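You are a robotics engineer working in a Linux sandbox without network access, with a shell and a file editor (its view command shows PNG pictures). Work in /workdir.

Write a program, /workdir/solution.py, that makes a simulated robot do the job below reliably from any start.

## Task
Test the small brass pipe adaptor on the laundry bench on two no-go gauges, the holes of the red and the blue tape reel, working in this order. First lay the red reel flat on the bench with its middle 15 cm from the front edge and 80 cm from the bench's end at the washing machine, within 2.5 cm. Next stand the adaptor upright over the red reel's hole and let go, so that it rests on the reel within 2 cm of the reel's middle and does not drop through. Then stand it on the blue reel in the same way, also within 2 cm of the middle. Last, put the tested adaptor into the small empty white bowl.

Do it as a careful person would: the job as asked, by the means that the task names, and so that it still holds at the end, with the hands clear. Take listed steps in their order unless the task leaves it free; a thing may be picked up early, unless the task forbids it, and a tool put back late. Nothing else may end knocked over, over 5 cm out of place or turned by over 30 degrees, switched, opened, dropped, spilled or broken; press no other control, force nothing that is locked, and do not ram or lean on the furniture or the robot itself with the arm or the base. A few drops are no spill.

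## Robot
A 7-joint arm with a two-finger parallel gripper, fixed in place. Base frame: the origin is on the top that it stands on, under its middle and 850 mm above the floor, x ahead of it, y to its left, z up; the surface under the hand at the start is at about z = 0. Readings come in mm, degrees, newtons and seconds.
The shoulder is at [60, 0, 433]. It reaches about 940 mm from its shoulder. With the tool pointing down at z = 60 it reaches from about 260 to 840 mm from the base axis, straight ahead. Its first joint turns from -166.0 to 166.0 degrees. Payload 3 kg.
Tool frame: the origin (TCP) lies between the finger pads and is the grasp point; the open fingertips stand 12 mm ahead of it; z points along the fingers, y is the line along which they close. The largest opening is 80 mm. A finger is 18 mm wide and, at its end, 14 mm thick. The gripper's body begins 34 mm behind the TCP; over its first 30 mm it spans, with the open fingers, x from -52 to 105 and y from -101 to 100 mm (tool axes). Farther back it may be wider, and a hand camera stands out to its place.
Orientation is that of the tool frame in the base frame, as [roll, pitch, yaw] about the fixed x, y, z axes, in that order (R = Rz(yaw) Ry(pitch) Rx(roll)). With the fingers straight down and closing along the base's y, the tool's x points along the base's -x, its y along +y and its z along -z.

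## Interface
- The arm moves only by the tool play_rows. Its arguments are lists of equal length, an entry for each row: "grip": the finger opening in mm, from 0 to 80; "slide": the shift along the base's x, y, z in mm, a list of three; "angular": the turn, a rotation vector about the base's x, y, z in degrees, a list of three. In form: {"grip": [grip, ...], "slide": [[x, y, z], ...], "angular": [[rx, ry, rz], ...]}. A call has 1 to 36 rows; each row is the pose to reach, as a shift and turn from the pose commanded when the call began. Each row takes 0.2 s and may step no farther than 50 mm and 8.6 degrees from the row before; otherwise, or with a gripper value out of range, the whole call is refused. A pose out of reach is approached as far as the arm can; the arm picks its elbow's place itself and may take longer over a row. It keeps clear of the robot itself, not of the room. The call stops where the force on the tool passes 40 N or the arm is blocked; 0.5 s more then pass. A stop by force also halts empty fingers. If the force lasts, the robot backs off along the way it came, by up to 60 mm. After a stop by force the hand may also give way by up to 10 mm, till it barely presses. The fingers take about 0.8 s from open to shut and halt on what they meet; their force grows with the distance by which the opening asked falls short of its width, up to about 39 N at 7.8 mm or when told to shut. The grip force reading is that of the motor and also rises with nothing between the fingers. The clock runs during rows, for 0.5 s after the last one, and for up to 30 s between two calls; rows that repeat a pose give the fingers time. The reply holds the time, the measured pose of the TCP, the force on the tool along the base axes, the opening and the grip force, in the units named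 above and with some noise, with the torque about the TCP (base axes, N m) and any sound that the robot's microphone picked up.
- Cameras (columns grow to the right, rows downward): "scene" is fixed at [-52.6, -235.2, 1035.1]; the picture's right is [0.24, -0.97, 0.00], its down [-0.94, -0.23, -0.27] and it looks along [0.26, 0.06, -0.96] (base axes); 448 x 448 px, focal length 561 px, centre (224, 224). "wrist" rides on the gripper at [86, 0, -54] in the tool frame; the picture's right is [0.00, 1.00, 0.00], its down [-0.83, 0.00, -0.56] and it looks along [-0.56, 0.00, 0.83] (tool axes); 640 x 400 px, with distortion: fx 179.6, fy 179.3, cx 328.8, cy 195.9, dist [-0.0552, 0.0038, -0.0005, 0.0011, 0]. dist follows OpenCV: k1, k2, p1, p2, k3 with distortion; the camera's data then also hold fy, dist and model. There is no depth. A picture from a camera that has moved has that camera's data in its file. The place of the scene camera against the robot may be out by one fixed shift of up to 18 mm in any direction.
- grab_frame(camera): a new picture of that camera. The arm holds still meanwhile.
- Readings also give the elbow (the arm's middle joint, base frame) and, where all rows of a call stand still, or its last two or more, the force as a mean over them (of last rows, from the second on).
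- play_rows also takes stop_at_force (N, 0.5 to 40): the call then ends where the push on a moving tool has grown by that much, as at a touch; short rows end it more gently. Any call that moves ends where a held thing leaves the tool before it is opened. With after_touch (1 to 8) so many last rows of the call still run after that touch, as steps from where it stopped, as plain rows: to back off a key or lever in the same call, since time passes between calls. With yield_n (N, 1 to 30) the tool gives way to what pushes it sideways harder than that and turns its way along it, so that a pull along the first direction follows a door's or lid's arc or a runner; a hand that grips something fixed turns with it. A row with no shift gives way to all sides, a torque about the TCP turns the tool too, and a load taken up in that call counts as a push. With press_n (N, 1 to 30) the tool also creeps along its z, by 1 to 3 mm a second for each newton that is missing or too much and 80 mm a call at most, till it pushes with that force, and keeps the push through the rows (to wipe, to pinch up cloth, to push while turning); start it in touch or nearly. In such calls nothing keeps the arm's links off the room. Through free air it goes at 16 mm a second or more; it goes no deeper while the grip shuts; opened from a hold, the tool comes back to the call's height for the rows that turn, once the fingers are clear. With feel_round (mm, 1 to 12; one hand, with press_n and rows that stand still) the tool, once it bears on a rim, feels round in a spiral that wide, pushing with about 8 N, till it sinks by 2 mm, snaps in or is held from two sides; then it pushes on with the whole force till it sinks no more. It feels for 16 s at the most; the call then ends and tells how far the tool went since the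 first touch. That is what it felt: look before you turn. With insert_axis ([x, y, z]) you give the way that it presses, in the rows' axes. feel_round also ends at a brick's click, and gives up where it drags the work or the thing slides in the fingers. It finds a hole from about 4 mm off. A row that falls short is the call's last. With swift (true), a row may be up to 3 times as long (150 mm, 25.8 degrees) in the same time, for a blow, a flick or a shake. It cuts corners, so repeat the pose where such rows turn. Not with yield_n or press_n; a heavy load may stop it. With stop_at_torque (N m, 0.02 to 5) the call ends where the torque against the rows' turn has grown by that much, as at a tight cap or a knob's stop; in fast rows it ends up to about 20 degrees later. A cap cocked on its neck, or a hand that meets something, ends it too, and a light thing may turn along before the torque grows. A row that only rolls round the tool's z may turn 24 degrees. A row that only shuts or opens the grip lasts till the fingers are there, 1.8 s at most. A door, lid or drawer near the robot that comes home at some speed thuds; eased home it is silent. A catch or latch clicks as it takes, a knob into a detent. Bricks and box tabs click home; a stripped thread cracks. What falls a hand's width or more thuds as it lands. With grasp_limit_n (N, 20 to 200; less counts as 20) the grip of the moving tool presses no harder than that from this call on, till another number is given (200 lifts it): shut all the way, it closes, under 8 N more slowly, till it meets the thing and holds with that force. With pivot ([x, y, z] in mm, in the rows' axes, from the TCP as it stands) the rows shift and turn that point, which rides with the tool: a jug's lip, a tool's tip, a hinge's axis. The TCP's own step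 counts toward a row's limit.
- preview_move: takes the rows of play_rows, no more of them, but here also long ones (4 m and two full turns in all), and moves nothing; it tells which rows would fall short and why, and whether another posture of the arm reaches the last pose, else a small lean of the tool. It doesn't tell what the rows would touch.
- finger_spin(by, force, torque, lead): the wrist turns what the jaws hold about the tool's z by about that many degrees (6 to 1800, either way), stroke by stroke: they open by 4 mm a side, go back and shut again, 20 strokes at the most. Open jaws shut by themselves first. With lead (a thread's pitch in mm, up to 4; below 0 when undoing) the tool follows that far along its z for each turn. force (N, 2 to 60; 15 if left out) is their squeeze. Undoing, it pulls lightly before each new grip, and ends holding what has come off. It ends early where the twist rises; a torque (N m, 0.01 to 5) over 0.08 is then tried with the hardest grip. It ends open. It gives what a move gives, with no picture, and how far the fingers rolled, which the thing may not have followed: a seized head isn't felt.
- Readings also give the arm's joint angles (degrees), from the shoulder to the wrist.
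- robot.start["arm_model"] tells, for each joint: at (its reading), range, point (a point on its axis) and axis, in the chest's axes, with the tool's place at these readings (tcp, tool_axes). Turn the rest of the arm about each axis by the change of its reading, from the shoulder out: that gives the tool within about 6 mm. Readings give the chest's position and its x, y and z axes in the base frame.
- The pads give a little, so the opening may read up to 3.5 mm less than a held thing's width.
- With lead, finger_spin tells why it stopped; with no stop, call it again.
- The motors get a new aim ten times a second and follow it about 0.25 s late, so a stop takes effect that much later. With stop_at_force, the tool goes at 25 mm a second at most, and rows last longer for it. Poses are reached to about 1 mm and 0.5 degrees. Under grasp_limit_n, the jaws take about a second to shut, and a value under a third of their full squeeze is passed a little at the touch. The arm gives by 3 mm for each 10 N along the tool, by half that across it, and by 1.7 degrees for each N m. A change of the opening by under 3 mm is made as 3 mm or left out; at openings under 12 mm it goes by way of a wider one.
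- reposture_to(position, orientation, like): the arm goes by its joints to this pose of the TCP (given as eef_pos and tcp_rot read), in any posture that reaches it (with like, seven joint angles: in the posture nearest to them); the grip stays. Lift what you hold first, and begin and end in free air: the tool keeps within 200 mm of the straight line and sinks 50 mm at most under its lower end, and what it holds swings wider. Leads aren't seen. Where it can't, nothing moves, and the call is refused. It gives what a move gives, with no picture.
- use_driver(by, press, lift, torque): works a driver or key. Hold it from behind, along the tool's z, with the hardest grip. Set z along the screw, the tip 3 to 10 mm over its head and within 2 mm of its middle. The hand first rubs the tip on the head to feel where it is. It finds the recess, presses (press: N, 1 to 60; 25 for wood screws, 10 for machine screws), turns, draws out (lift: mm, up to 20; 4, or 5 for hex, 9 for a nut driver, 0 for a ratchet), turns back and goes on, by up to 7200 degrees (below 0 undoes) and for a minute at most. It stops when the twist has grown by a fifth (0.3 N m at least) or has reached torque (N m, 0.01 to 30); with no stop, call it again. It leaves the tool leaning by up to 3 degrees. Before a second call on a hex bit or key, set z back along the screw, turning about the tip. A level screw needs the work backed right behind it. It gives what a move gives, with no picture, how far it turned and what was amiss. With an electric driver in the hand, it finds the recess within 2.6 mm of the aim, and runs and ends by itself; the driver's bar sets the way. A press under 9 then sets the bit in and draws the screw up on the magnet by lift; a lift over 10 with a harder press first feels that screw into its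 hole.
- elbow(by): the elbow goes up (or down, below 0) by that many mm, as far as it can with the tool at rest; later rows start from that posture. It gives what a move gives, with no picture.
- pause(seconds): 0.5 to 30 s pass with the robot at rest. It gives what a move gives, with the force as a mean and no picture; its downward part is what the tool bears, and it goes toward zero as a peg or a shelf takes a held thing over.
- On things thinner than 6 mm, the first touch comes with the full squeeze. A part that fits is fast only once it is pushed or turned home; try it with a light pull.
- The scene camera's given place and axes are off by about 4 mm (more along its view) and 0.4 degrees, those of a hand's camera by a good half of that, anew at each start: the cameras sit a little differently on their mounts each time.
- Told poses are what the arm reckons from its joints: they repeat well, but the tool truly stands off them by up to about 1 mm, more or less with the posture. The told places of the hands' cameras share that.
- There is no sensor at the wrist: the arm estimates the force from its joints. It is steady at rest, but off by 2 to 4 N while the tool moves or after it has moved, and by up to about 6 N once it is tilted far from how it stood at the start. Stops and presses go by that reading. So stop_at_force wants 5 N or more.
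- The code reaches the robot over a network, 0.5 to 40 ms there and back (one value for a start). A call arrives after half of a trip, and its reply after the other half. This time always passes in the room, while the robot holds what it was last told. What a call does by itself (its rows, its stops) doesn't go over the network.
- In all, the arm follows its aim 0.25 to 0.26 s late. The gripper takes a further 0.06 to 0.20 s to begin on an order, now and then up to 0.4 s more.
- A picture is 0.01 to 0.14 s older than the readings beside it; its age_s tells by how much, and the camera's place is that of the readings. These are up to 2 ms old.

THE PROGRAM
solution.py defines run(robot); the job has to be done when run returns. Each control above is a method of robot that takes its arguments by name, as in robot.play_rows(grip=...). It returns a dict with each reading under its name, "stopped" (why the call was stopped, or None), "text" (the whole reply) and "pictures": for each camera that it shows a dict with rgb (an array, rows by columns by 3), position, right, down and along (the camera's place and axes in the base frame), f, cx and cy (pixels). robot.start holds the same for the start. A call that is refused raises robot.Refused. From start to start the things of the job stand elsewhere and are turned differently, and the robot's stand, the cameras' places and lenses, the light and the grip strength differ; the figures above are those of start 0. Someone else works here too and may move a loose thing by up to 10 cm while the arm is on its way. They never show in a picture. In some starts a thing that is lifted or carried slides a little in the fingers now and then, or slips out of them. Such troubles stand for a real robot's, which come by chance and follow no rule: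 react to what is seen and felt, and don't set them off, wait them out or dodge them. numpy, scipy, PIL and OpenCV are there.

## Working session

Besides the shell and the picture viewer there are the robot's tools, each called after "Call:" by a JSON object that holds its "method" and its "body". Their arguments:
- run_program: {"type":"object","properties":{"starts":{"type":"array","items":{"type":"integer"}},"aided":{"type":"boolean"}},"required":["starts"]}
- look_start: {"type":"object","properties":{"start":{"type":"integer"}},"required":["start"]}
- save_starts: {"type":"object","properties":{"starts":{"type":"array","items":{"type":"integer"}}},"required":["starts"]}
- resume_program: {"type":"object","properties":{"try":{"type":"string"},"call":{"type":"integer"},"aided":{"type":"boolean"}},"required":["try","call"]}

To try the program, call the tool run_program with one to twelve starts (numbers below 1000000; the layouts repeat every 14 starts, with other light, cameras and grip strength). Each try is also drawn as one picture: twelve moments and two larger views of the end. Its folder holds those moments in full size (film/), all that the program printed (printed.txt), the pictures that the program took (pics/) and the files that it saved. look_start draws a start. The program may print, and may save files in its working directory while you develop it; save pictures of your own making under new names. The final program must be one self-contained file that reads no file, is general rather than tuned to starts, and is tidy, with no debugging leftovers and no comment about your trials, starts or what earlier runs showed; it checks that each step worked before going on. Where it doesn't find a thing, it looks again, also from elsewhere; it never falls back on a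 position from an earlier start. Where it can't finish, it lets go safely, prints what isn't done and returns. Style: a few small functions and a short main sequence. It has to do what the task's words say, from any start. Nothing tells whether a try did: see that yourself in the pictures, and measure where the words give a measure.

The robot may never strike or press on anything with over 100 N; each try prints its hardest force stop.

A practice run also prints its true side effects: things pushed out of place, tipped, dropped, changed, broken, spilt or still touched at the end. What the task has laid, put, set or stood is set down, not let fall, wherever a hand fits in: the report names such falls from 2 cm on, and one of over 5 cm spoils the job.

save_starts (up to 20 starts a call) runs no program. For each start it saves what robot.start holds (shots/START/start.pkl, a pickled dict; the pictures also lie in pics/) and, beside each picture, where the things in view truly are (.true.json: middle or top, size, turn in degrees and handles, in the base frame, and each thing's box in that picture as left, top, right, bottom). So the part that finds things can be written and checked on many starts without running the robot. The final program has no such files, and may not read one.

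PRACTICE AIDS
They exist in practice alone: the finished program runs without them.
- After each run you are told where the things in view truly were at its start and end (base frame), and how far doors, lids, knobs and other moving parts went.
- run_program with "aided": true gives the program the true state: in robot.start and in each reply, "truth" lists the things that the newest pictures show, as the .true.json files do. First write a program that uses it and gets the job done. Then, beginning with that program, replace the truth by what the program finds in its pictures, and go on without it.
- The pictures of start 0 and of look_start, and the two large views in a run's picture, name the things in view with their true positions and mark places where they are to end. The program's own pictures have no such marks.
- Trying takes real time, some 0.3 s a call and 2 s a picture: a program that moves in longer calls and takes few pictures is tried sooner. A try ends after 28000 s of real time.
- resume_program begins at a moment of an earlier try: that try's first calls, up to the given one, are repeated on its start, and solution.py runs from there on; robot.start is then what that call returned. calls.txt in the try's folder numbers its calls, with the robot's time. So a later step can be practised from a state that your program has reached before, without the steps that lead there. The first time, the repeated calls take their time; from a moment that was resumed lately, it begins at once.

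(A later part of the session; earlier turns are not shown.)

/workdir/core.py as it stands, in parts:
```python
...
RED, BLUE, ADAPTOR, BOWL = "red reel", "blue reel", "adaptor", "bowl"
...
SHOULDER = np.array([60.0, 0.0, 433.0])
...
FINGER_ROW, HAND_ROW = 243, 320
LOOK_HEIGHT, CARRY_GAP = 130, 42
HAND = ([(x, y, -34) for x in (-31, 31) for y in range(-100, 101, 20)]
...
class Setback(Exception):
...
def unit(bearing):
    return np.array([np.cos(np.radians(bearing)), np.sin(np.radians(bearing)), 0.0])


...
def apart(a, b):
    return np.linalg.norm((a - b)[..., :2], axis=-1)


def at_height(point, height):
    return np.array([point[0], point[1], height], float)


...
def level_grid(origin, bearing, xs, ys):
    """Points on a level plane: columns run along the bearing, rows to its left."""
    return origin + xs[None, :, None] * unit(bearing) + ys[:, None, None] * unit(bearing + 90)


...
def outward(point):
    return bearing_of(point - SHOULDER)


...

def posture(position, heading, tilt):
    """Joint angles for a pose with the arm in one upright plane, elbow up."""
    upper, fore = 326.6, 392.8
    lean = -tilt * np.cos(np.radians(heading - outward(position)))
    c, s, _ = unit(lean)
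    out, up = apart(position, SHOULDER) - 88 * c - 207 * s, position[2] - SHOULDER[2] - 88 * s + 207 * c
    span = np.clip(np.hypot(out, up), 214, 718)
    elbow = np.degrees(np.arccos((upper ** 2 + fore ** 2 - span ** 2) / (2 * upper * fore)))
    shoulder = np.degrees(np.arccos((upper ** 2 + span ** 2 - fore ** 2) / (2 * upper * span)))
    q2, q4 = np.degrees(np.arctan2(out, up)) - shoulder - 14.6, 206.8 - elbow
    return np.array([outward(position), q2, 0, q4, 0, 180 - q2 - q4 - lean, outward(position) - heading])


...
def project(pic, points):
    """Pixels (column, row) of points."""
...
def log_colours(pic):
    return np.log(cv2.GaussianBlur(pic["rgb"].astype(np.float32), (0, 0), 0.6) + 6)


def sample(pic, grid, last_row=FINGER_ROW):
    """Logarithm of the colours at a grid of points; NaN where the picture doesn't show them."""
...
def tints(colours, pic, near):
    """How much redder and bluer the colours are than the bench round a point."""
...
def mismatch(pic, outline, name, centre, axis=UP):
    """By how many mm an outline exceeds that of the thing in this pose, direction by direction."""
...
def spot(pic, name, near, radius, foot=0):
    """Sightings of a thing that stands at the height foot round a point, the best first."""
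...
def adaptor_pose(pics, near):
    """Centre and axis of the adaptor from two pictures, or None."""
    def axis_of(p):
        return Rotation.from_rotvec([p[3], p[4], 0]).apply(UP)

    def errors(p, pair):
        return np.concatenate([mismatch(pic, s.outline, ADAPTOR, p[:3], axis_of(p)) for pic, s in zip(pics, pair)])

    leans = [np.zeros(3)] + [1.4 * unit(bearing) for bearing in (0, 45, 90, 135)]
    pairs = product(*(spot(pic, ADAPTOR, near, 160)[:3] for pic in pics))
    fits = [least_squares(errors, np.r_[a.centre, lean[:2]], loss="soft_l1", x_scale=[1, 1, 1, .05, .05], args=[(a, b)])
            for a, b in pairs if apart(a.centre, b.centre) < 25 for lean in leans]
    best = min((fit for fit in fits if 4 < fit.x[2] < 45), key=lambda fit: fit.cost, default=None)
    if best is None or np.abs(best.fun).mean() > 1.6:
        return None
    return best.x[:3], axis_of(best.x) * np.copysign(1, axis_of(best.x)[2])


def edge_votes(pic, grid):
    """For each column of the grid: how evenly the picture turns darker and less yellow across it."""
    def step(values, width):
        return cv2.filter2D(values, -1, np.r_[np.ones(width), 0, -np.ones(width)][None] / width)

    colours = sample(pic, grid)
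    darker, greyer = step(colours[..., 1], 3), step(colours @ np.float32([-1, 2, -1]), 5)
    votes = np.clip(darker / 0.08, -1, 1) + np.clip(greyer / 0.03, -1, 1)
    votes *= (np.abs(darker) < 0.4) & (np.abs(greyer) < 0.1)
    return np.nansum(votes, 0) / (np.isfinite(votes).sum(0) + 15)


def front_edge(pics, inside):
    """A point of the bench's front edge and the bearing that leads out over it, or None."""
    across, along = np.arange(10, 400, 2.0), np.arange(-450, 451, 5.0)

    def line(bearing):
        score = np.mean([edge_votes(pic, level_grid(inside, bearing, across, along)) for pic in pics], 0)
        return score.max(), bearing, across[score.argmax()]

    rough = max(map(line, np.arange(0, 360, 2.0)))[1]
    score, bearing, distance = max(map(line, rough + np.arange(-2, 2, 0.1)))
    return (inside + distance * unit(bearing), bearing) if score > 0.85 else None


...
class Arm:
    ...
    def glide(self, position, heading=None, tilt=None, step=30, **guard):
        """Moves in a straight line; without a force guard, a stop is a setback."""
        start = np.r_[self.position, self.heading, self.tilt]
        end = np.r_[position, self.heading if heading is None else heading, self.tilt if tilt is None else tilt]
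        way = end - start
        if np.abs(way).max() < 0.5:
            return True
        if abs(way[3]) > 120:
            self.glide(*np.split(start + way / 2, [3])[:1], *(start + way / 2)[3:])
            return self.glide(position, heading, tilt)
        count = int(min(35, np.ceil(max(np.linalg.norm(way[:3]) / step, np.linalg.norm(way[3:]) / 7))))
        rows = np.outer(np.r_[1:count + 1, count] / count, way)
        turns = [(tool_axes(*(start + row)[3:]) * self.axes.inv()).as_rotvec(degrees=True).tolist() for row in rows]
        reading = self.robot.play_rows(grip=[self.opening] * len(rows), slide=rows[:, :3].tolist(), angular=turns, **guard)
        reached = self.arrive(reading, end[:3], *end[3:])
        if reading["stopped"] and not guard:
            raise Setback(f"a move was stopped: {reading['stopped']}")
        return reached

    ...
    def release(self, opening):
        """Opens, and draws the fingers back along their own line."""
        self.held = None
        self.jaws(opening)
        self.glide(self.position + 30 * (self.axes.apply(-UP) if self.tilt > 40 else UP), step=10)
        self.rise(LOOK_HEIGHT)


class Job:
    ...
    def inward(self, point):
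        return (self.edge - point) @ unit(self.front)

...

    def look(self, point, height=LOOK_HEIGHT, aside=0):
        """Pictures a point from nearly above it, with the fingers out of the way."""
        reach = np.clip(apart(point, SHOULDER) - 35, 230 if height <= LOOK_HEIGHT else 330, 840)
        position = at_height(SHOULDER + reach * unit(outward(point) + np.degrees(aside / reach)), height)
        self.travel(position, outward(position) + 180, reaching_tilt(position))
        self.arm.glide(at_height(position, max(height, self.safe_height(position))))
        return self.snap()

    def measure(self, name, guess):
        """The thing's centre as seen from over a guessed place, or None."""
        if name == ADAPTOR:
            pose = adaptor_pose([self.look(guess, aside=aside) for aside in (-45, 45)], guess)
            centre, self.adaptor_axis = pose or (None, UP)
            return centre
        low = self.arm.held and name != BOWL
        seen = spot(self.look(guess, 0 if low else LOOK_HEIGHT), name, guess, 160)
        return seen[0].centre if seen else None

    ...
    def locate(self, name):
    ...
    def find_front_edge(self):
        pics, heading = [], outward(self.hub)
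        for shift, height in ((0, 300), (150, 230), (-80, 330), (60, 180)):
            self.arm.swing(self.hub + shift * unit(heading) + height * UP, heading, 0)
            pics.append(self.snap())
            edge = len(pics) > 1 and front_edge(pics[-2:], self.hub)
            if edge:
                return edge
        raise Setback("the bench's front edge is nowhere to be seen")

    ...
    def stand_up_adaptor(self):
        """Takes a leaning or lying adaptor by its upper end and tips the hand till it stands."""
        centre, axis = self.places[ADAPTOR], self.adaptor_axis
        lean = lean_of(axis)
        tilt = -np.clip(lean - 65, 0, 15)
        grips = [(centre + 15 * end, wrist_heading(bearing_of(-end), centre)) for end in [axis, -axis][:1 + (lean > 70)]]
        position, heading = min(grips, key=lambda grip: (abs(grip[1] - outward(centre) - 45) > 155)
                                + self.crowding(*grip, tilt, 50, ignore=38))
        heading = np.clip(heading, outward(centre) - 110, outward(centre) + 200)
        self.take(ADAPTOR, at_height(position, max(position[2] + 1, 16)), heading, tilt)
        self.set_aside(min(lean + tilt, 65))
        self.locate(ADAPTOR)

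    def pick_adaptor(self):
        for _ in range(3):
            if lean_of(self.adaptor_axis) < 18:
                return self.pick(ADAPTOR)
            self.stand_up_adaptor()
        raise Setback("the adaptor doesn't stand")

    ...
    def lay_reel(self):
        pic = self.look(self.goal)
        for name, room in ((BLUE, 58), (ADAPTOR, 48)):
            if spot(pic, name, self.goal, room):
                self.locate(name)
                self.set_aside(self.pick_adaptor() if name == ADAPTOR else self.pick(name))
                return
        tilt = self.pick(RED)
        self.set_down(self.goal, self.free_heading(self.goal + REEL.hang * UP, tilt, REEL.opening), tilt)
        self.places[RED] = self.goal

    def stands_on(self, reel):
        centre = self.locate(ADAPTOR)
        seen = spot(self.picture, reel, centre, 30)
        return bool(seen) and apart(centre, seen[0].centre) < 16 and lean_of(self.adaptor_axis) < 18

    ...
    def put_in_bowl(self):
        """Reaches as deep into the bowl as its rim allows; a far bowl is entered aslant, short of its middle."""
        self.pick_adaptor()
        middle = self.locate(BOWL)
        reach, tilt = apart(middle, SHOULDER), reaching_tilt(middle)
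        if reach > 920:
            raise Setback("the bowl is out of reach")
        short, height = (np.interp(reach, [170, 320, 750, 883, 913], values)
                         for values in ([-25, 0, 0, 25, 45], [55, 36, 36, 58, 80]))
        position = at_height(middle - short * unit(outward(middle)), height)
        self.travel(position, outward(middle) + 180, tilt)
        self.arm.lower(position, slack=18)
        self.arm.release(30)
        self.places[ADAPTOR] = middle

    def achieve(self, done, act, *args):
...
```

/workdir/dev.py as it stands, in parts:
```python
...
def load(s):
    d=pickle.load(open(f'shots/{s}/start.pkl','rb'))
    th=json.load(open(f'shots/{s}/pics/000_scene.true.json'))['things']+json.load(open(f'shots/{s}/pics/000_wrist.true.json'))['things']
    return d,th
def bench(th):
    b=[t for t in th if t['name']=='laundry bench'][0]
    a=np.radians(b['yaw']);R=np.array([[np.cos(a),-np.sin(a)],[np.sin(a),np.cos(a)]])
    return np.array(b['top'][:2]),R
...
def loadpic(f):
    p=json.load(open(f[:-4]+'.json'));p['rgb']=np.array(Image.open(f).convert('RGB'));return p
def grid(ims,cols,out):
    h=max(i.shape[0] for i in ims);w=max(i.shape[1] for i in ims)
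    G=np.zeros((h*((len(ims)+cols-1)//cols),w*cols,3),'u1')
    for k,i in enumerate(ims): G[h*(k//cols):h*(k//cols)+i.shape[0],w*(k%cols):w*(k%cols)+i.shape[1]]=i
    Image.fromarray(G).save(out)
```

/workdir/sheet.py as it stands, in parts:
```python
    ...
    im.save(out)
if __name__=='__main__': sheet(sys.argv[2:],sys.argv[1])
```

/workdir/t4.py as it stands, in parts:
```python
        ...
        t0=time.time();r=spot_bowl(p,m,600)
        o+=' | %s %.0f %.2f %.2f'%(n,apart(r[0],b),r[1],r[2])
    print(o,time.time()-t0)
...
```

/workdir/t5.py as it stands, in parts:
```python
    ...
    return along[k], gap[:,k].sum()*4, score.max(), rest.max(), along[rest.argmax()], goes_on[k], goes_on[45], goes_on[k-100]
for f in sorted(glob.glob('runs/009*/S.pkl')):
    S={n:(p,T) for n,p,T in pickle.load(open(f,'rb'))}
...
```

Call:
{"method": "run_program", "body": {"starts": [2], "aided": true}}

```text
start 2: the program ran to its end; ended at 132 s after 106 calls; force stops 0; side effects: none; picture: runs/011_start2/film.png
truly, at the start (base frame, mm): thread tape reel middle [324.0, 337.0, 8.0], turned -127.0 degrees; laundry bench top [576.0, 265.0, 0.0], turned -135.0 degrees; brass pipe fitting middle [342.0, 503.0, 17.0], turned -105.0 degrees; thread tape reel middle [431.0, 346.0, 8.0], turned -135.0 degrees; small bowl middle [509.0, 604.0, 33.0], turned -164.0 degrees
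truly, at the end (base frame, mm): thread tape reel middle [435.0, 440.0, 8.0], turned -138.0 degrees; laundry bench top [576.0, 265.0, 0.0], turned -135.0 degrees; brass pipe fitting middle [510.0, 607.0, 21.0], turned -129.0 degrees; thread tape reel middle [432.0, 346.0, 8.0], turned -135.0 degrees; small bowl middle [509.0, 604.0, 33.0], turned -164.0 degrees; rechargeable battery middle [512.0, 286.0, 7.0], turned -135.0 degrees; rechargeable battery middle [579.0, 332.0, 7.0], turned -135.0 degrees; stain brush middle [449.0, 216.0, 17.0], turned -127.0 degrees; finger ring middle [629.0, 417.0, 4.0], turned -135.0 degrees; olive soap bar middle [375.0, 134.0, 15.0], turned -141.0 degrees; left charger spring contact middle [630.0, 210.0, 23.0], slid to -0.0 (shut 0.0, open 4.0); right charger spring contact middle [596.0, 176.0, 23.0], slid to -0.0 (shut 0.0, open 4.0); bangle middle [707.0, 453.0, 4.0], turned -135.0 degrees; battery charger middle [636.0, 170.0, 16.0], turned -135.0 degrees; dosing cup middle [304.0, 35.0, 49.0], turned -135.0 degrees
truly, parts that move: ultrasonic bath lid turns from 0 (shut) to 105 (open) degrees: -0 at the start, -0 to -0 on the way, -0 at the end; left charger spring contact slides from 0 (shut) to 4 (open) mm: -0 at the start, -0 to -0 on the way, -0 at the end; right charger spring contact slides from 0 (shut) to 4 (open) mm: -0 at the start, -0 to -0 on the way, -0 at the end; washing liquid dispenser pump slides from 0 (shut) to 13 (open) mm: -0 at the start, -0 to -0 on the way, -0 at the end; left arm of the reading glasses turns from 0 (shut) to 92 (open) degrees: -0 at the start, -0 to -0 on the way, -0 at the end; dosing scale tare button slides from 0 (shut) to 2 (open) mm: -0 at the start, -0 to -0 on the way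, -0 at the end; top mending drawer slides from 0 (shut) to 430 (open) mm: 0 at the start, 0 to 0 on the way, 0 at the end; right arm of the reading glasses turns from 0 (shut) to 92 (open) degrees: -0 at the start, -0 to -0 on the way, -0 at the end
Done: measure out the red reel's place
Done: lay the red reel there
Done: stand the adaptor on the red reel
Done: stand the adaptor on the blue reel
Done: put the adaptor into the bowl
Done: see that the red reel is still at its place
```

```bash
cd /workdir && tail -n +19 runs/011_start2/log.txt | sed "s/('thread ta', /(/g; s/('small bow.*//; s/\.0,/,/g; s/\.0\]/]/g" | cut -c1-200
```

```text
   > measure red reel [320.4 339.4   7.5] = [327.  335.8   7.5] 
   > reel_laid = False 
16 play_ t 26.3 [410.4, 412.1, 129.8] [179.9, -0.1, 49.6] w 80.0 F [0.4, -1, 0.8] q3 2.1 
17 pic wrist [([324, 337, 8], 0), ('brass pip', [342, 503, 17], 0), ([431, 346, 8], 0), 
   > free_heading [327.  335.8  14. ] 0.0 80 = 221.50896434157616 
18 play_ t 27.9 [326.5, 335.3, 130.4] [179.9, 0, 41.6] w 80.0 F [0.6, 0.2, 0.2] q3 0.1 
19 play_ t 28.6 [327.2, 335.8, 130.3] [179.8, 0.1, 41.6] w 80.0 F [0.8, -0.1, 0.6] q3 0.0 
20 play_ t 30.0 [327.2, 336.1, 54.1] [179.8, 0.1, 41.7] w 80.0 F [-0.3, -0.6, 1.2] q3 -0.1 
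21 pic wrist [([324, 337, 8], 0), ('brass pip', [342, 503, 17], 0), ([431, 346, 8], 0), 
22 play_ t 30.9 [324.7, 334.7, 54.2] [179.8, 0, 41.6] w 80.0 F [0.1, -0.8, 1.2] q3 -0.2 
23 play_ t 33.2 [324.2, 334.6, 14] [179.8, 0.1, 41.6] w 80.0 F [1.1, 1.3, 1.7] q3 -0.5 
24 play_ t 34.8 [324.2, 334.5, 13.9] [179.8, 0.1, 41.6] w 52.1 F [1.1, 1.3, 1.8] q3 -0.5 
   > take red reel [327.  335.8  14. ] 221.5 0.0 0 = None 
   > free_heading [433.7 438.8  14. ] 0.0 80 = 209.57508163939497 
25 play_ t 36.0 [324, 334.4, 55.9] [179.8, 0.1, 41.7] w 52.1 F [0, -1.1, 0] q3 -0.2 
26 play_ t 37.9 [433.4, 439, 56.4] [179.9, 0.1, 29.6] w 52.1 F [0.7, -0.8, 0.4] q3 -1.7 
27 play_ t 42.4 [433.9, 439.1, 13.7] [179.9, 0.1, 29.7] w 52.1 F [1.5, -0.5, 0.2] q3 -1.0 stopped in row 20: the force on the tool changed by as much as was asked; the commanded pose now lies on the r
28 play_ t 43.5 [433.9, 439.1, 13.7] [179.9, 0.1, 29.7] w 80.0 F [1.6, -0.5, -0.2] q3 -1.0 
29 play_ t 45.0 [433.6, 439, 43.1] [179.9, 0.1, 29.7] w 80.0 F [1.4, -0.6, -0.1] q3 -0.8 
30 play_ t 46.3 [433.7, 439.3, 130] [179.9, 0.1, 29.7] w 80.0 F [2, -0.9, -0.8] q3 -1.4 
   > set_down [433.7 438.8   0. ] 209.6 0.0 = None 
31 play_ t 47.6 [410.6, 411.6, 129.6] [-179.7, -0.1, 49.6] w 80.0 F [0.6, -0.4, 0.7] q3 3.3 
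32 pic wrist [([435, 440, 8], 0), ('brass pip', [342, 503, 17], 0), ([431, 346, 8], 0), 
   > measure red reel [433.7 438.8   0. ] = [437.5 439.2   7.5] 
   > reel_laid = True 
33 play_ t 49.0 [359.6, 453.3, 129.6] [-179.7, 0, 56.4] w 80.0 F [0.7, -1.3, 0] q3 3.9 
34 pic wrist [([435, 440, 8], 0), ('brass pip', [342, 503, 17], 0), ([431, 346, 8], 0), 
35 play_ t 50.3 [280.1, 496.7, 129.3] [-180, 0, 66] w 80.0 F [0.8, -0.2, 1.2] q3 6.8 
36 pic wrist [([435, 440, 8], 0), ('brass pip', [342, 503, 17], 0), ([431, 346, 8], 0), 
   > measure adaptor [337.6 507.8  17. ] = [343.9 502.7  20.4] lean 7
   > stands_on red reel = False 
   > free_heading [343.9 502.7  35.5] 0.0 50 = 240.5405666809297 
37 play_ t 51.9 [343.6, 502.2, 130] [-179.8, 0, 60.5] w 80.0 F [0.9, -0.5, 0.3] q3 5.1 
38 play_ t 53.0 [343.6, 502.3, 130] [-179.8, 0, 60.5] w 49.9 F [1, -0.6, 0.3] q3 5.1 
39 play_ t 54.2 [343.7, 502.4, 75.5] [-179.9, 0, 60.5] w 49.9 F [-0.2, -0.4, 1.1] q3 4.6 
40 pic wrist [([435, 440, 8], 0), ('brass pip', [342, 503, 17], 0), ([431, 346, 8], 0), 
41 play_ t 55.1 [342.7, 500.6, 75.5] [-179.9, 0, 60.5] w 49.9 F [-0.2, -0.1, 1.1] q3 4.6 
42 play_ t 57.4 [342.4, 500.6, 35.1] [-179.9, 0, 60.5] w 49.9 F [0.8, -0.6, 0.4] q3 3.3 
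43 play_ t 58.5 [342.5, 500.6, 35.2] [-179.9, 0, 60.5] w 19.2 F [1.1, -0.5, 0.3] q3 3.3 
   > take adaptor [343.9 502.7  35.5] 240.5 0.0 0 = None 
44 play_ t 59.7 [342.6, 500, 77.5] [-179.9, 0, 60.5] w 19.2 F [0.1, -1, 0] q3 4.6 
45 play_ t 61.3 [414.7, 412.4, 77.9] [180, 0.1, 49.2] w 19.2 F [0.2, -0.7, 0] q3 2.2 
46 pic wrist [([435, 440, 8], 0), ('brass pip', [415, 414, 60], 0), ([431, 346, 8], 0), 
   > measure red reel [437.5 439.2   7.5] = [437.  439.4   7.5] 
   > held_offset = -2.7652272928734662 
47 play_ t 62.5 [441.6, 435.2, 77.5] [180, 0.1, 49.2] w 19.2 F [0.4, -0.4, -0.4] q3 2.7 
48 play_ t 65.8 [442.2, 435.8, 50.3] [180, 0.1, 49.2] w 19.2 F [0.8, -0.7, 0.1] q3 2.7 stopped in row 14: the force on the tool changed by as much as was asked; the commanded pose now lies on the row'
49 play_ t 66.9 [441.2, 435.2, 50.1] [180, 0.1, 49.2] w 50.2 F [1.4, -0.2, -0.6] q3 2.7 
50 play_ t 68.2 [441.6, 434.4, 80.1] [180, 0.1, 49.2] w 50.2 F [1.5, -0.6, 0.8] q3 3.5 
51 play_ t 69.3 [440.9, 435.3, 130.2] [180, 0, 49.2] w 50.2 F [1, -1.4, 0.5] q3 5.0 
   > set_down [441.8 435.3  15. ] 229.3 0.0 = None 
52 pause t 71.3 [440.9, 435.2, 129.9] [180, 0.1, 49.2] w 50.2 F [0.9, -1.4, 0.5] q3 5.0 
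53 play_ t 72.4 [450.5, 377.1, 130.4] [-179.9, -0.3, 43.9] w 50.2 F [1.1, -0.4, -0.2] q3 3.1 
54 pic wrist [([435, 440, 8], 0), ('brass pip', [442, 437, 32], 0), ([431, 346, 8], 0), 
55 play_ t 73.8 [383.1, 436.2, 129.6] [179.9, -0.2, 53.4] w 50.2 F [-0.6, -1.4, -0.8] q3 5.8 
56 pic wrist [([435, 440, 8], 0), ('brass pip', [442, 437, 32], 0), ([431, 346, 8], 0), 
   > measure adaptor [441.8 435.3  15. ] = [445.1 436.6  35.8] lean 6
   > stands_on red reel = True 
57 play_ t 75.5 [454, 378.7, 129.7] [-179.9, -0.2, 43.9] w 50.2 F [0.5, -0.8, -0.2] q3 3.9 
58 pic wrist [([435, 440, 8], 0), ('brass pip', [442, 437, 32], 0), ([431, 346, 8], 0), 
59 play_ t 76.8 [386.4, 438, 129.8] [-179.9, -0.2, 53.1] w 50.2 F [0.6, -0.2, -0.3] q3 5.6 
60 pic wrist [([435, 440, 8], 0), ('brass pip', [442, 437, 32], 0), ([431, 346, 8], 0), 
   > measure adaptor [445.1 436.6  35.8] = [445.1 436.7  35.7] lean 5
   > stands_on blue reel = False 
   > free_heading [445.1 436.7  50.5] 0.0 50 = 238.59226139950238 
61 play_ t 78.2 [445.1, 435.6, 129.6] [-179.9, -0.2, 58.6] w 50.2 F [0.4, -0.6, 0.9] q3 6.0 
62 play_ t 78.9 [444.9, 435.7, 129.7] [-179.9, -0.2, 58.6] w 50.2 F [0.4, -0.6, 0.8] q3 5.9 
63 play_ t 80.0 [444.4, 435.9, 90.4] [-179.9, -0.2, 58.6] w 50.2 F [0, -0.7, -0.2] q3 5.4 
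64 pic wrist [([435, 440, 8], 0), ('brass pip', [442, 437, 32], 0), ([431, 346, 8], 0), 
65 play_ t 81.0 [443.6, 435.4, 90.2] [-179.9, -0.2, 58.6] w 50.2 F [-0.1, -0.6, 0] q3 5.4 
66 play_ t 83.3 [443.1, 435, 50] [-179.9, -0.2, 58.7] w 50.2 F [1, 0, 0.1] q3 4.1 
67 play_ t 84.4 [443.4, 435.2, 50.1] [-179.9, -0.2, 58.6] w 19.5 F [2.1, -0.4, 0.5] q3 4.0 
   > take adaptor [445.1 436.7  50.5] 238.6 0.0 15 = None 
68 play_ t 85.3 [442.9, 435, 77.1] [-179.9, -0.2, 58.6] w 19.5 F [-0.1, -1.6, -0.7] q3 4.9 
69 play_ t 86.8 [403.3, 324.7, 77.9] [179.9, -0.2, 43.5] w 19.5 F [1.6, 0.6, 0.1] q3 1.0 
70 pic wrist [([435, 440, 8], 0), ('brass pip', [404, 326, 60], 0), ([431, 346, 8], 0), 
   > measure blue reel [429.1 349.9   7.5] = [433.5 345.1   7.5] 
   > held_offset = -3.1374476539195406 
71 play_ t 88.0 [437.2, 339.8, 77.1] [179.9, -0.2, 43.6] w 19.5 F [1, -0.5, -0.6] q3 1.8 
72 play_ t 91.2 [437.1, 340.5, 50.1] [179.9, -0.2, 43.5] w 19.5 F [0.6, -1.8, 1] q3 1.6 stopped in row 14: the force on the tool changed by as much as was asked; the commanded pose now lies on the row
73 play_ t 92.3 [437, 340.5, 50] [179.9, -0.2, 43.6] w 49.6 F [0.6, -1.8, 1] q3 1.6 
74 play_ t 93.6 [437, 339.8, 79.8] [179.9, -0.2, 43.6] w 49.6 F [2.1, -0.2, 0.1] q3 2.4 
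75 play_ t 94.8 [436.7, 339.9, 130.2] [179.9, -0.2, 43.5] w 49.6 F [1.4, -0.3, -0.2] q3 4.4 
   > set_down [437.6 340.9  15. ] 223.5 0.0 = None 
76 pause t 96.8 [436.7, 339.9, 130] [179.9, -0.2, 43.6] w 49.6 F [1.4, -0.3, -0.2] q3 4.4 
77 play_ t 97.9 [440.2, 282.5, 130] [-179.6, 0, 36.5] w 49.6 F [0.3, -0.4, 0.4] q3 3.0 
78 pic wrist [([435, 440, 8], 0), ('brass pip', [437, 341, 32], 0), ([431, 346, 8], 0), 
79 play_ t 99.2 [379.7, 349.4, 129.5] [-179.9, 0.1, 47.5] w 49.6 F [0.3, -0.2, -0.2] q3 5.5 
80 pic wrist [([435, 440, 8], 0), ('brass pip', [437, 341, 32], 0), ([431, 346, 8], 0), 
   > measure adaptor [437.6 340.9  15. ] = [439.8 339.1  36. ] lean 15
   > stands_on blue reel = True 
81 play_ t 101.0 [442.2, 280.4, 129.9] [-179.6, 0, 36.2] w 49.6 F [0.7, -0.7, 0] q3 3.2 
82 pic wrist [([435, 440, 8], 0), ('brass pip', [437, 341, 32], 0), ([431, 346, 8], 0), 
83 play_ t 102.3 [382.3, 347.7, 130] [-179.9, 0.1, 47.1] w 49.6 F [0.8, -0.7, 0.6] q3 5.6 
84 pic wrist [([435, 440, 8], 0), ('brass pip', [437, 341, 32], 0), ([431, 346, 8], 0), 
   > measure adaptor [439.8 339.1  36. ] = [439.3 340.1  35.4] lean 12
   > in_bowl = False 
   > free_heading [439.3 340.1  50.5] 0.0 50 = 231.87967148458446 
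85 play_ t 103.8 [440, 339.5, 129.9] [-179.8, 0.1, 51.7] w 49.6 F [0.3, -0.3, 0.6] q3 5.7 
86 play_ t 104.5 [439.6, 339.6, 129.8] [-179.8, 0.1, 51.6] w 49.6 F [0, -0.4, 0.6] q3 5.7 
87 play_ t 105.6 [438.9, 339.6, 90.3] [-179.8, 0.1, 51.6] w 49.6 F [0.5, -0.4, 0] q3 4.6 
88 pic wrist [([435, 440, 8], 0), ('brass pip', [437, 341, 32], 0), ([431, 346, 8], 0), 
89 play_ t 106.5 [438, 339.1, 90.5] [-179.8, 0.1, 51.6] w 49.6 F [0.6, -0.5, 0.3] q3 4.6 
90 play_ t 108.8 [437.9, 338.3, 50.8] [-179.8, 0.1, 51.6] w 49.6 F [0.8, -0.2, 1.3] q3 2.7 
91 play_ t 110.0 [437.9, 338.2, 50.8] [-179.8, 0.1, 51.6] w 19.8 F [0.8, -0.1, 1.3] q3 2.7 
   > take adaptor [439.3 340.1  50.5] 231.9 0.0 15 = None 
92 play_ t 111.3 [437.8, 338.3, 117.8] [-179.8, 0.1, 51.6] w 19.8 F [1.3, -0.3, 0] q3 5.6 
93 play_ t 113.9 [487.7, 575.7, 129.8] [-179.8, 0.1, 53.3] w 19.8 F [1.1, -1.2, -0.9] q3 7.1 
94 pic wrist [([435, 440, 8], 0), ('brass pip', [488, 578, 111], 0), ([432, 346, 8], 0), 
   > measure bowl [508.9 604.5  64. ] = [508.9 604.5  64. ] 
95 play_ t 115.1 [507.9, 604.1, 117.4] [-179.7, -0.7, 53.3] w 19.8 F [1.2, -0.4, -1] q3 7.3 
96 play_ t 122.5 [508.7, 604.5, 39.7] [-179.7, -0.7, 53.3] w 19.8 F [0.5, 0.7, 0.6] q3 7.5 stopped in row 34: the force on the tool changed by as much as was asked; the commanded pose now lies on the 
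97 play_ t 123.4 [508.7, 604.5, 39.6] [-179.7, -0.7, 53.3] w 29.8 F [0.9, 0.7, 0.2] q3 7.5 
98 play_ t 124.7 [508.3, 604.6, 69.7] [-180, -0.7, 53.3] w 29.8 F [0.7, -0.5, -0.6] q3 7.8 
99 play_ t 126.0 [508.5, 604.3, 130.3] [-180, -0.7, 53.3] w 29.8 F [1, 0.4, 0.2] q3 9.0 
100 play_ t 127.0 [508.5, 604.3, 130.3] [-180, -0.7, 53.3] w 49.6 F [0.9, 0.3, 0.2] q3 9.0 
101 play_ t 128.1 [523.4, 548.5, 129.7] [-179.8, -0.3, 50] w 49.6 F [1.5, -0.3, 0.1] q3 7.4 
102 pic wrist [([435, 440, 8], 0), ('brass pip', [510, 607, 21], 0), ([432, 346, 8], 0), 
103 play_ t 129.4 [450.6, 602.4, 129.6] [179.7, -0.2, 57.1] w 49.6 F [1.5, -0.1, 0] q3 9.5 
104 pic wrist [([435, 440, 8], 0), ('brass pip', [510, 607, 21], 0), ([432, 346, 8], 0), 
   > measure adaptor [508.9 604.5  64. ] = [511.6 606.5  25.5] lean 12
   > in_bowl = True 
105 play_ t 132.0 [414.4, 412.7, 129.9] [-179.9, 0, 49.6] w 49.6 F [1.6, -0.3, -0.4] q3 7.1 
106 pic wrist [([435, 440, 8], 0), ('brass pip', [510, 607, 21], 0), ([432, 346, 8], 0), 
   > measure red reel [437.  439.4   7.5] = [437.9 439.    7.5] 
   > reel_laid = True 
```

View /workdir/runs/011_start2/film.png

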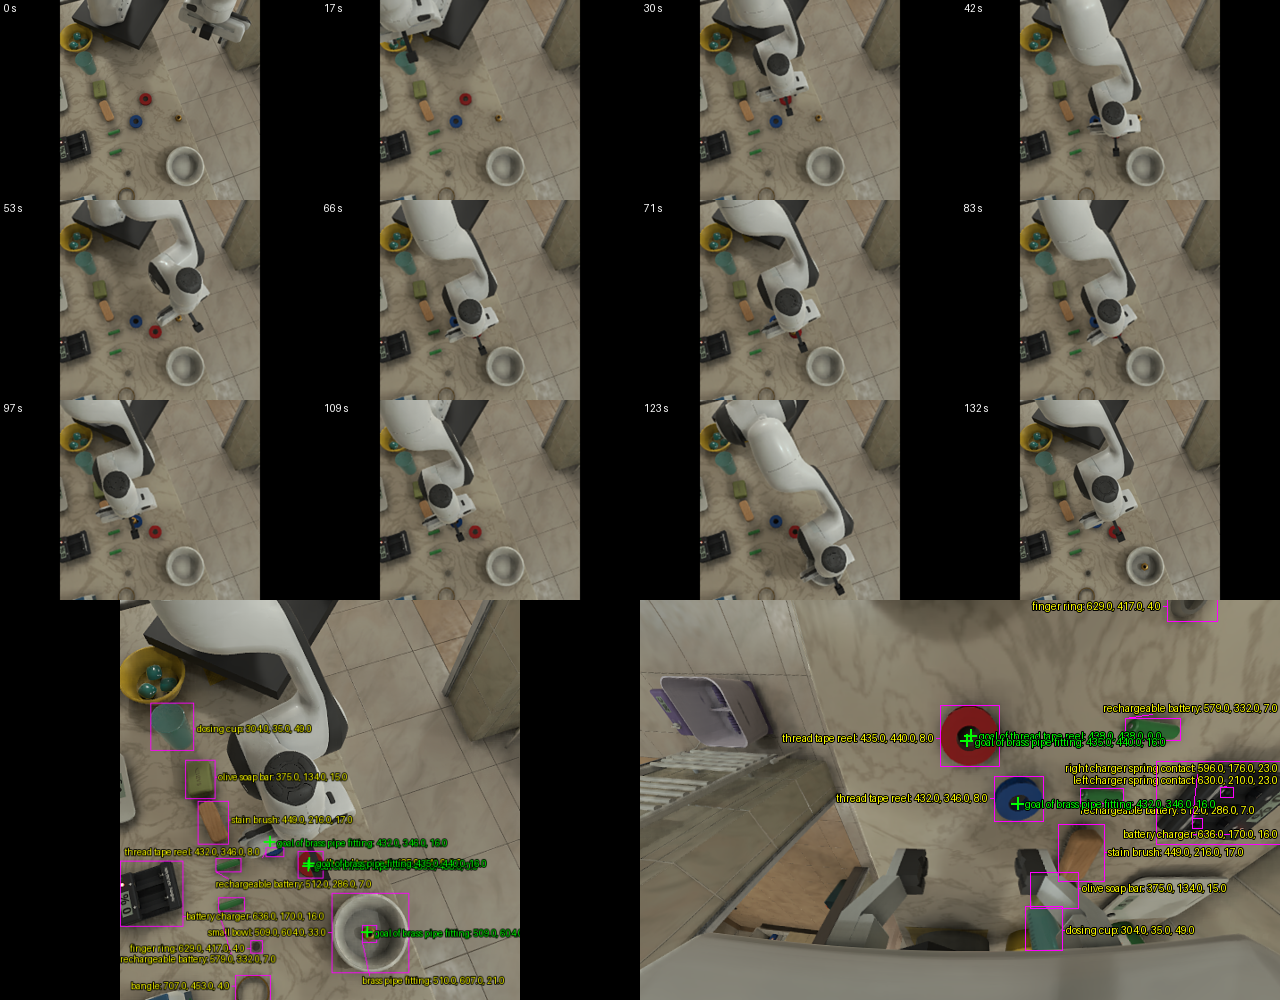

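```bash
cd /workdir && ls runs/011_start2/pics | head -30 | tr '\n' ' '; cat > t6.py <<'E'
from core import *
import dev,glob,sys
np.set_printoptions(precision=2,suppress=True,linewidth=220)
def LP(f):
    p=dev.loadpic(f)
    for k in ('position','right','down','along','dist'):
        if k in p: p[k]=np.array(p[k])
    return p
if __name__=='__main__':
    F=sorted(glob.glob('runs/011_start2/pics/*wrist.png'))[1:]
    P=[LP(f) for f in F]
    hub=np.array([375,344,0.]);across, along = np.arange(10, 400, 2.0), np.arange(-450, 451, 5.0)
    for p in P[:4]:
        print([round(edge_votes(p,level_grid(hub,b,across,along)).max(),2) for b in (134,135,136)])
    ims=[]
    for p in P[9:]:
        s=spot(p,ADAPTOR,p['position'],200,15)
        if not s: continue
        u,v=project(p,s[0].centre).astype(int)
        red,blue=tints(log_colours(p),p,s[0].centre)
        m=((blue < -0.29) & (red > 0.04))
        c=np.s_[v-35:v+35,u-35:u+35]
        R=lambda a:cv2.resize(a,None,fx=4,fy=4,interpolation=cv2.INTER_NEAREST)
        a=R((p['rgb'][c]*1.6).clip(0,255).astype('u1'));cv2.drawContours(a,cv2.findContours(R(m[c].astype('u1')),cv2.RETR_LIST,cv2.CHAIN_APPROX_NONE)[0],-1,(0,255,0),1)
        ims.append(a)
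    dev.grid(ims,6,'pics/a.png')
E
python3 t6.py
```

```text
000_scene.json 000_scene.png 000_wrist.json 000_wrist.png 002_wrist.json 002_wrist.png 004_wrist.json 004_wrist.png 007_wrist.json 007_wrist.png 009_wrist.json 009_wrist.png 012_wrist.json 012_wrist.png 015_wrist.json 015_wrist.png 018_wrist.json 018_wrist.png 020_wrist.json 020_wrist.png 025_wrist.json 025_wrist.png 039_wrist.json 039_wrist.png 041_wrist.json 041_wrist.png 043_wrist.json 043_wrist.png 048_wrist.json 048_wrist.png [np.float64(1.12), np.float64(1.15), np.float64(0.93)]
[np.float64(0.58), np.float64(0.62), np.float64(0.49)]
[np.float64(0.99), np.float64(0.9), np.float64(0.64)]
[np.float64(0.99), np.float64(1.1), np.float64(1.07)]
```

View /workdir/pics/a.png

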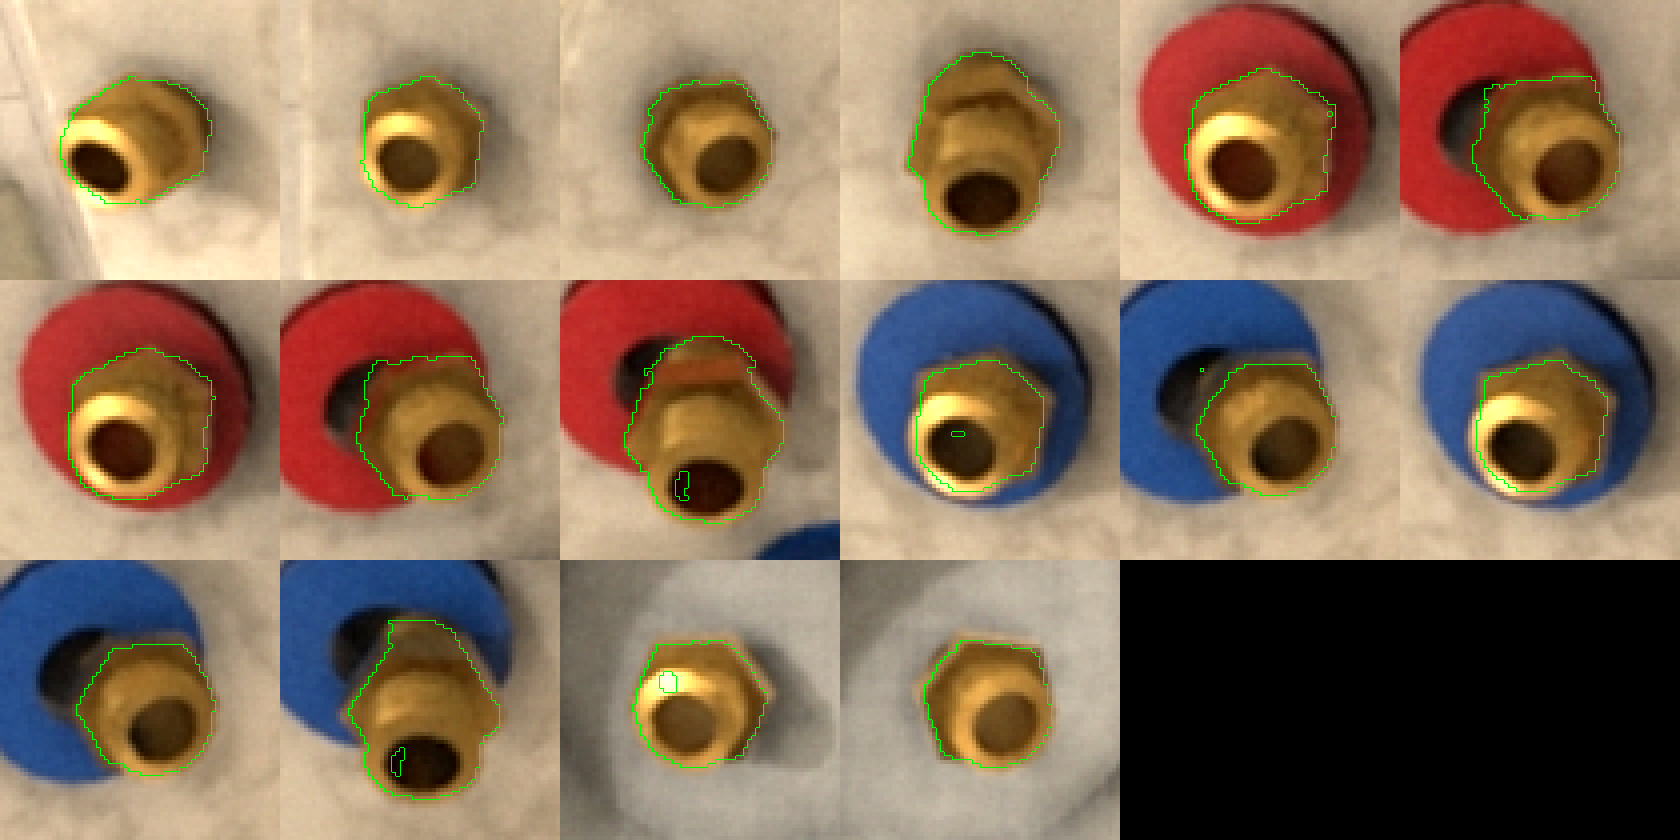

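```bash
cd /workdir && cat > t7.py <<'E'
from t6 import *
F=sorted(glob.glob('runs/011_start2/pics/*wrist.png'))[1:5]
P=[LP(f) for f in F];ims=[]
c=np.array([576,265,0.])
for p in P:
    xs=np.arange(-500,600,2.);ys=np.arange(-560,-60,2.)
    im=sample(p,level_grid(c,-135,xs,ys))
    y=im@np.float32([-1,2,-1]);y-=np.nanmedian(y)
    ims+=[np.nan_to_num(np.exp(im)*1.3).clip(0,255).astype('u1')[::-1],np.repeat(np.nan_to_num(y*1500+128).clip(0,255).astype('u1')[::-1,:,None],3,2)]
dev.grid(ims,2,'pics/a.png')
E
python3 t7.py
```

```text
(no output)
```

View /workdir/pics/a.png

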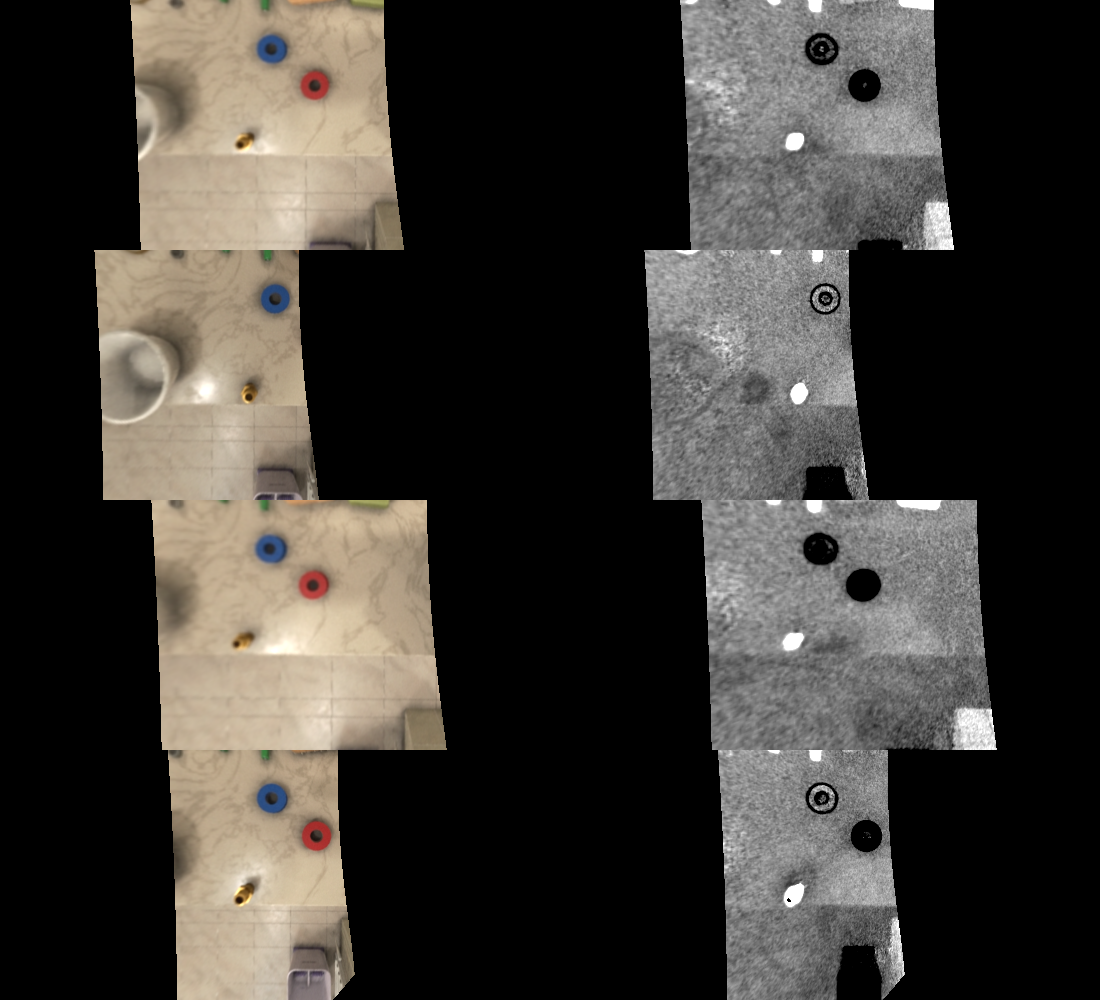

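```bash
cd /workdir && python3 - <<'E'
s=open('core.py').read()
def rep(a,b):
    global s
    assert s.count(a)==1,(s.count(a),a)
    s=s.replace(a,b)
rep('''    votes *= (np.abs(darker) < 0.4) & (np.abs(greyer) < 0.1)
''','''    cluttered = cv2.dilate(np.uint8(np.abs(greyer) > 0.12), np.ones((1, 21), np.uint8)) > 0
    votes[cluttered & np.isfinite(votes)] = -0.5
''')
rep('''    rough = max(map(line, np.arange(0, 360, 2.0)))[1]
    score, bearing, distance = max(map(line, rough + np.arange(-2, 2, 0.1)))
    return (inside + distance * unit(bearing), bearing) if score > 0.85 else None
''','''    lines = [line(bearing) for bearing in np.arange(0, 360, 2.0)]
    score, bearing, distance = max(map(line, max(lines)[1] + np.arange(-2, 2, 0.1)))
    rival = max(other for other, way, _ in lines if unit(way) @ unit(bearing) < 0.97)
    return (inside + distance * unit(bearing), bearing) if score > 1.4 * rival else None
''')
rep("((0, 300), (150, 230), (-80, 330), (60, 180))","((0, 300), (-80, 240), (60, 180), (150, 260))")
rep("front_edge(pics[-2:], self.hub)","front_edge(pics, self.hub)")
rep('''        return np.concatenate([mismatch(pic, s.outline, ADAPTOR, p[:3], axis_of(p)) for pic, s in zip(pics, pair)])
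''','''        margin = p[5]
        excess = [mismatch(pic, s.outline, ADAPTOR, p[:3], axis_of(p)) - margin for pic, s in zip(pics, pair)]
        return np.append(excess, margin)
''')
rep("np.r_[a.centre, lean[:2]], loss=\"soft_l1\", x_scale=[1, 1, 1, .05, .05], args","np.r_[a.centre, lean], loss=\"soft_l1\", x_scale=[1, 1, 1, .05, .05, 1], args")
rep("if apart(a.centre, b.centre) < 25","if apart(a.centre, b.centre) < 35")
rep('''    def look(self, point, height=LOOK_HEIGHT, aside=0):
        """Pictures a point from nearly above it, with the fingers out of the way."""
        reach = np.clip(apart(point, SHOULDER) - 35, 230 if height <= LOOK_HEIGHT else 330, 840)
        position = at_height(SHOULDER + reach * unit(outward(point) + np.degrees(aside / reach)), height)
''','''    def look(self, point, height=LOOK_HEIGHT, short=35, aside=0):
        """Pictures a point from above, with the hand short of it and never deep in over the bench."""
        reach = np.clip(apart(point, SHOULDER) - short, 230 if height <= LOOK_HEIGHT else 330, 840)
        position = at_height(SHOULDER + reach * unit(outward(point) + np.degrees(aside / reach)), height)
        position += max(self.inward(position) - 330, 0) * unit(self.front)
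''')
rep("[self.look(guess, aside=aside) for aside in (-45, 45)]","[self.look(guess, short=15, aside=aside) for aside in (-75, 75)]")
rep("LOOK_HEIGHT, CARRY_GAP = 130, 42","LOOK_HEIGHT, CARRY_GAP = 125, 42")
rep('''        centre = self.locate(ADAPTOR)
        return bool(spot(self.picture, BOWL, centre, 50))
''','''        middle = self.locate(BOWL)
        return bool(spot(self.picture, ADAPTOR, middle, 52, foot=7))
''')
rep('''        self.pick_adaptor()
        middle = self.locate(BOWL)
''','''        self.locate(ADAPTOR)
        self.pick_adaptor()
        middle = self.locate(BOWL)
''')
rep('''        self.arm.release(30)
        self.places[ADAPTOR] = middle
''','''        self.arm.release(30)
''')
rep('''            self.glide(*np.split(start + way / 2, [3])[:1], *(start + way / 2)[3:])
''','''            halfway = start + way / 2
            self.glide(halfway[:3], *halfway[3:])
''')
open('core.py','w').write(s)
E
cat core.py hook.py > solution.py
cat > t7.py <<'E'
from t6 import *
import pickle
across, along = np.arange(10, 400, 2.0), np.arange(-450, 451, 5.0)
def rep(P,hub):
    L=[np.mean([edge_votes(p,level_grid(hub,b,across,along)) for p in P],0).max() for b in np.arange(0,360,2.)]
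    k=int(np.argmax(L));r=max((l,i) for i,l in enumerate(L) if unit(2*i)@unit(2*k)<.97)
    print('%.2f %.2f'%(L[k],r[0]),2*k,(2*r[1]-2*k)%360)
if __name__=='__main__':
  P=[LP(f) for f in sorted(glob.glob('runs/011_start2/pics/*wrist.png'))[1:5]]
  for ix in ((0,1),(0,2),(0,2,3)): rep([P[i] for i in ix],np.array([375,344,0.]))
  for f in sorted(glob.glob('runs/009*/S.pkl')):
    S={n:(p,T) for n,p,T in pickle.load(open(f,'rb'))}
    m=np.mean([t['centre'] for t in S['scene'][1] if 'reel' in t['name']],0)*[1,1,0]
    rep([S['A1'][0],S['A2'][0]],m)
E
time python3 t7.py
```

```text
0.76 0.67 314 180
0.95 0.65 134 180
0.90 0.66 134 180
1.22 0.69 90 178
1.32 0.76 134 180
1.15 0.83 134 180
1.44 0.54 180 180
1.18 0.82 134 178
1.35 0.80 134 178
real	0m13.825s
user	0m11.174s
sys	0m2.778s
```

```bash
cd /workdir && cat > t8.py <<'E'
from t7 import *
def votes(pic,grid):
    def step(values, width):
        return cv2.filter2D(values, -1, np.r_[np.ones(width), 0, -np.ones(width)][None] / width)
    colours = sample(pic, grid)
    darker, greyer = step(colours[..., 1], 3), step(colours @ np.float32([-1, 2, -1]), 5)
    v = np.clip(darker / 0.08, -1, 1) + np.clip(greyer / 0.03, -1, 1)
    return colours,v,darker
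P=[LP(f) for f in sorted(glob.glob('runs/011_start2/pics/*wrist.png'))[1:5]]
ims=[]
for b in (134,314):
  for p in P[:2]:
    g=level_grid(np.array([375,344,0.]),b,across,along);c,v,d=votes(p,g)
    R=lambda a:cv2.resize(a,None,fx=2,fy=4,interpolation=cv2.INTER_NEAREST)
    a=np.nan_to_num(np.exp(c)*1.3).clip(0,255).astype('u1');k=edge_votes(p,g).argmax();a[::5,k]=(255,0,0)
    ims+=[R(a),R(np.repeat(np.nan_to_num(v*60+128).clip(0,255).astype('u1')[...,None],3,2))]
dev.grid(ims,4,'pics/a.png')
E
python3 t8.py
```

```text
(no output)
```

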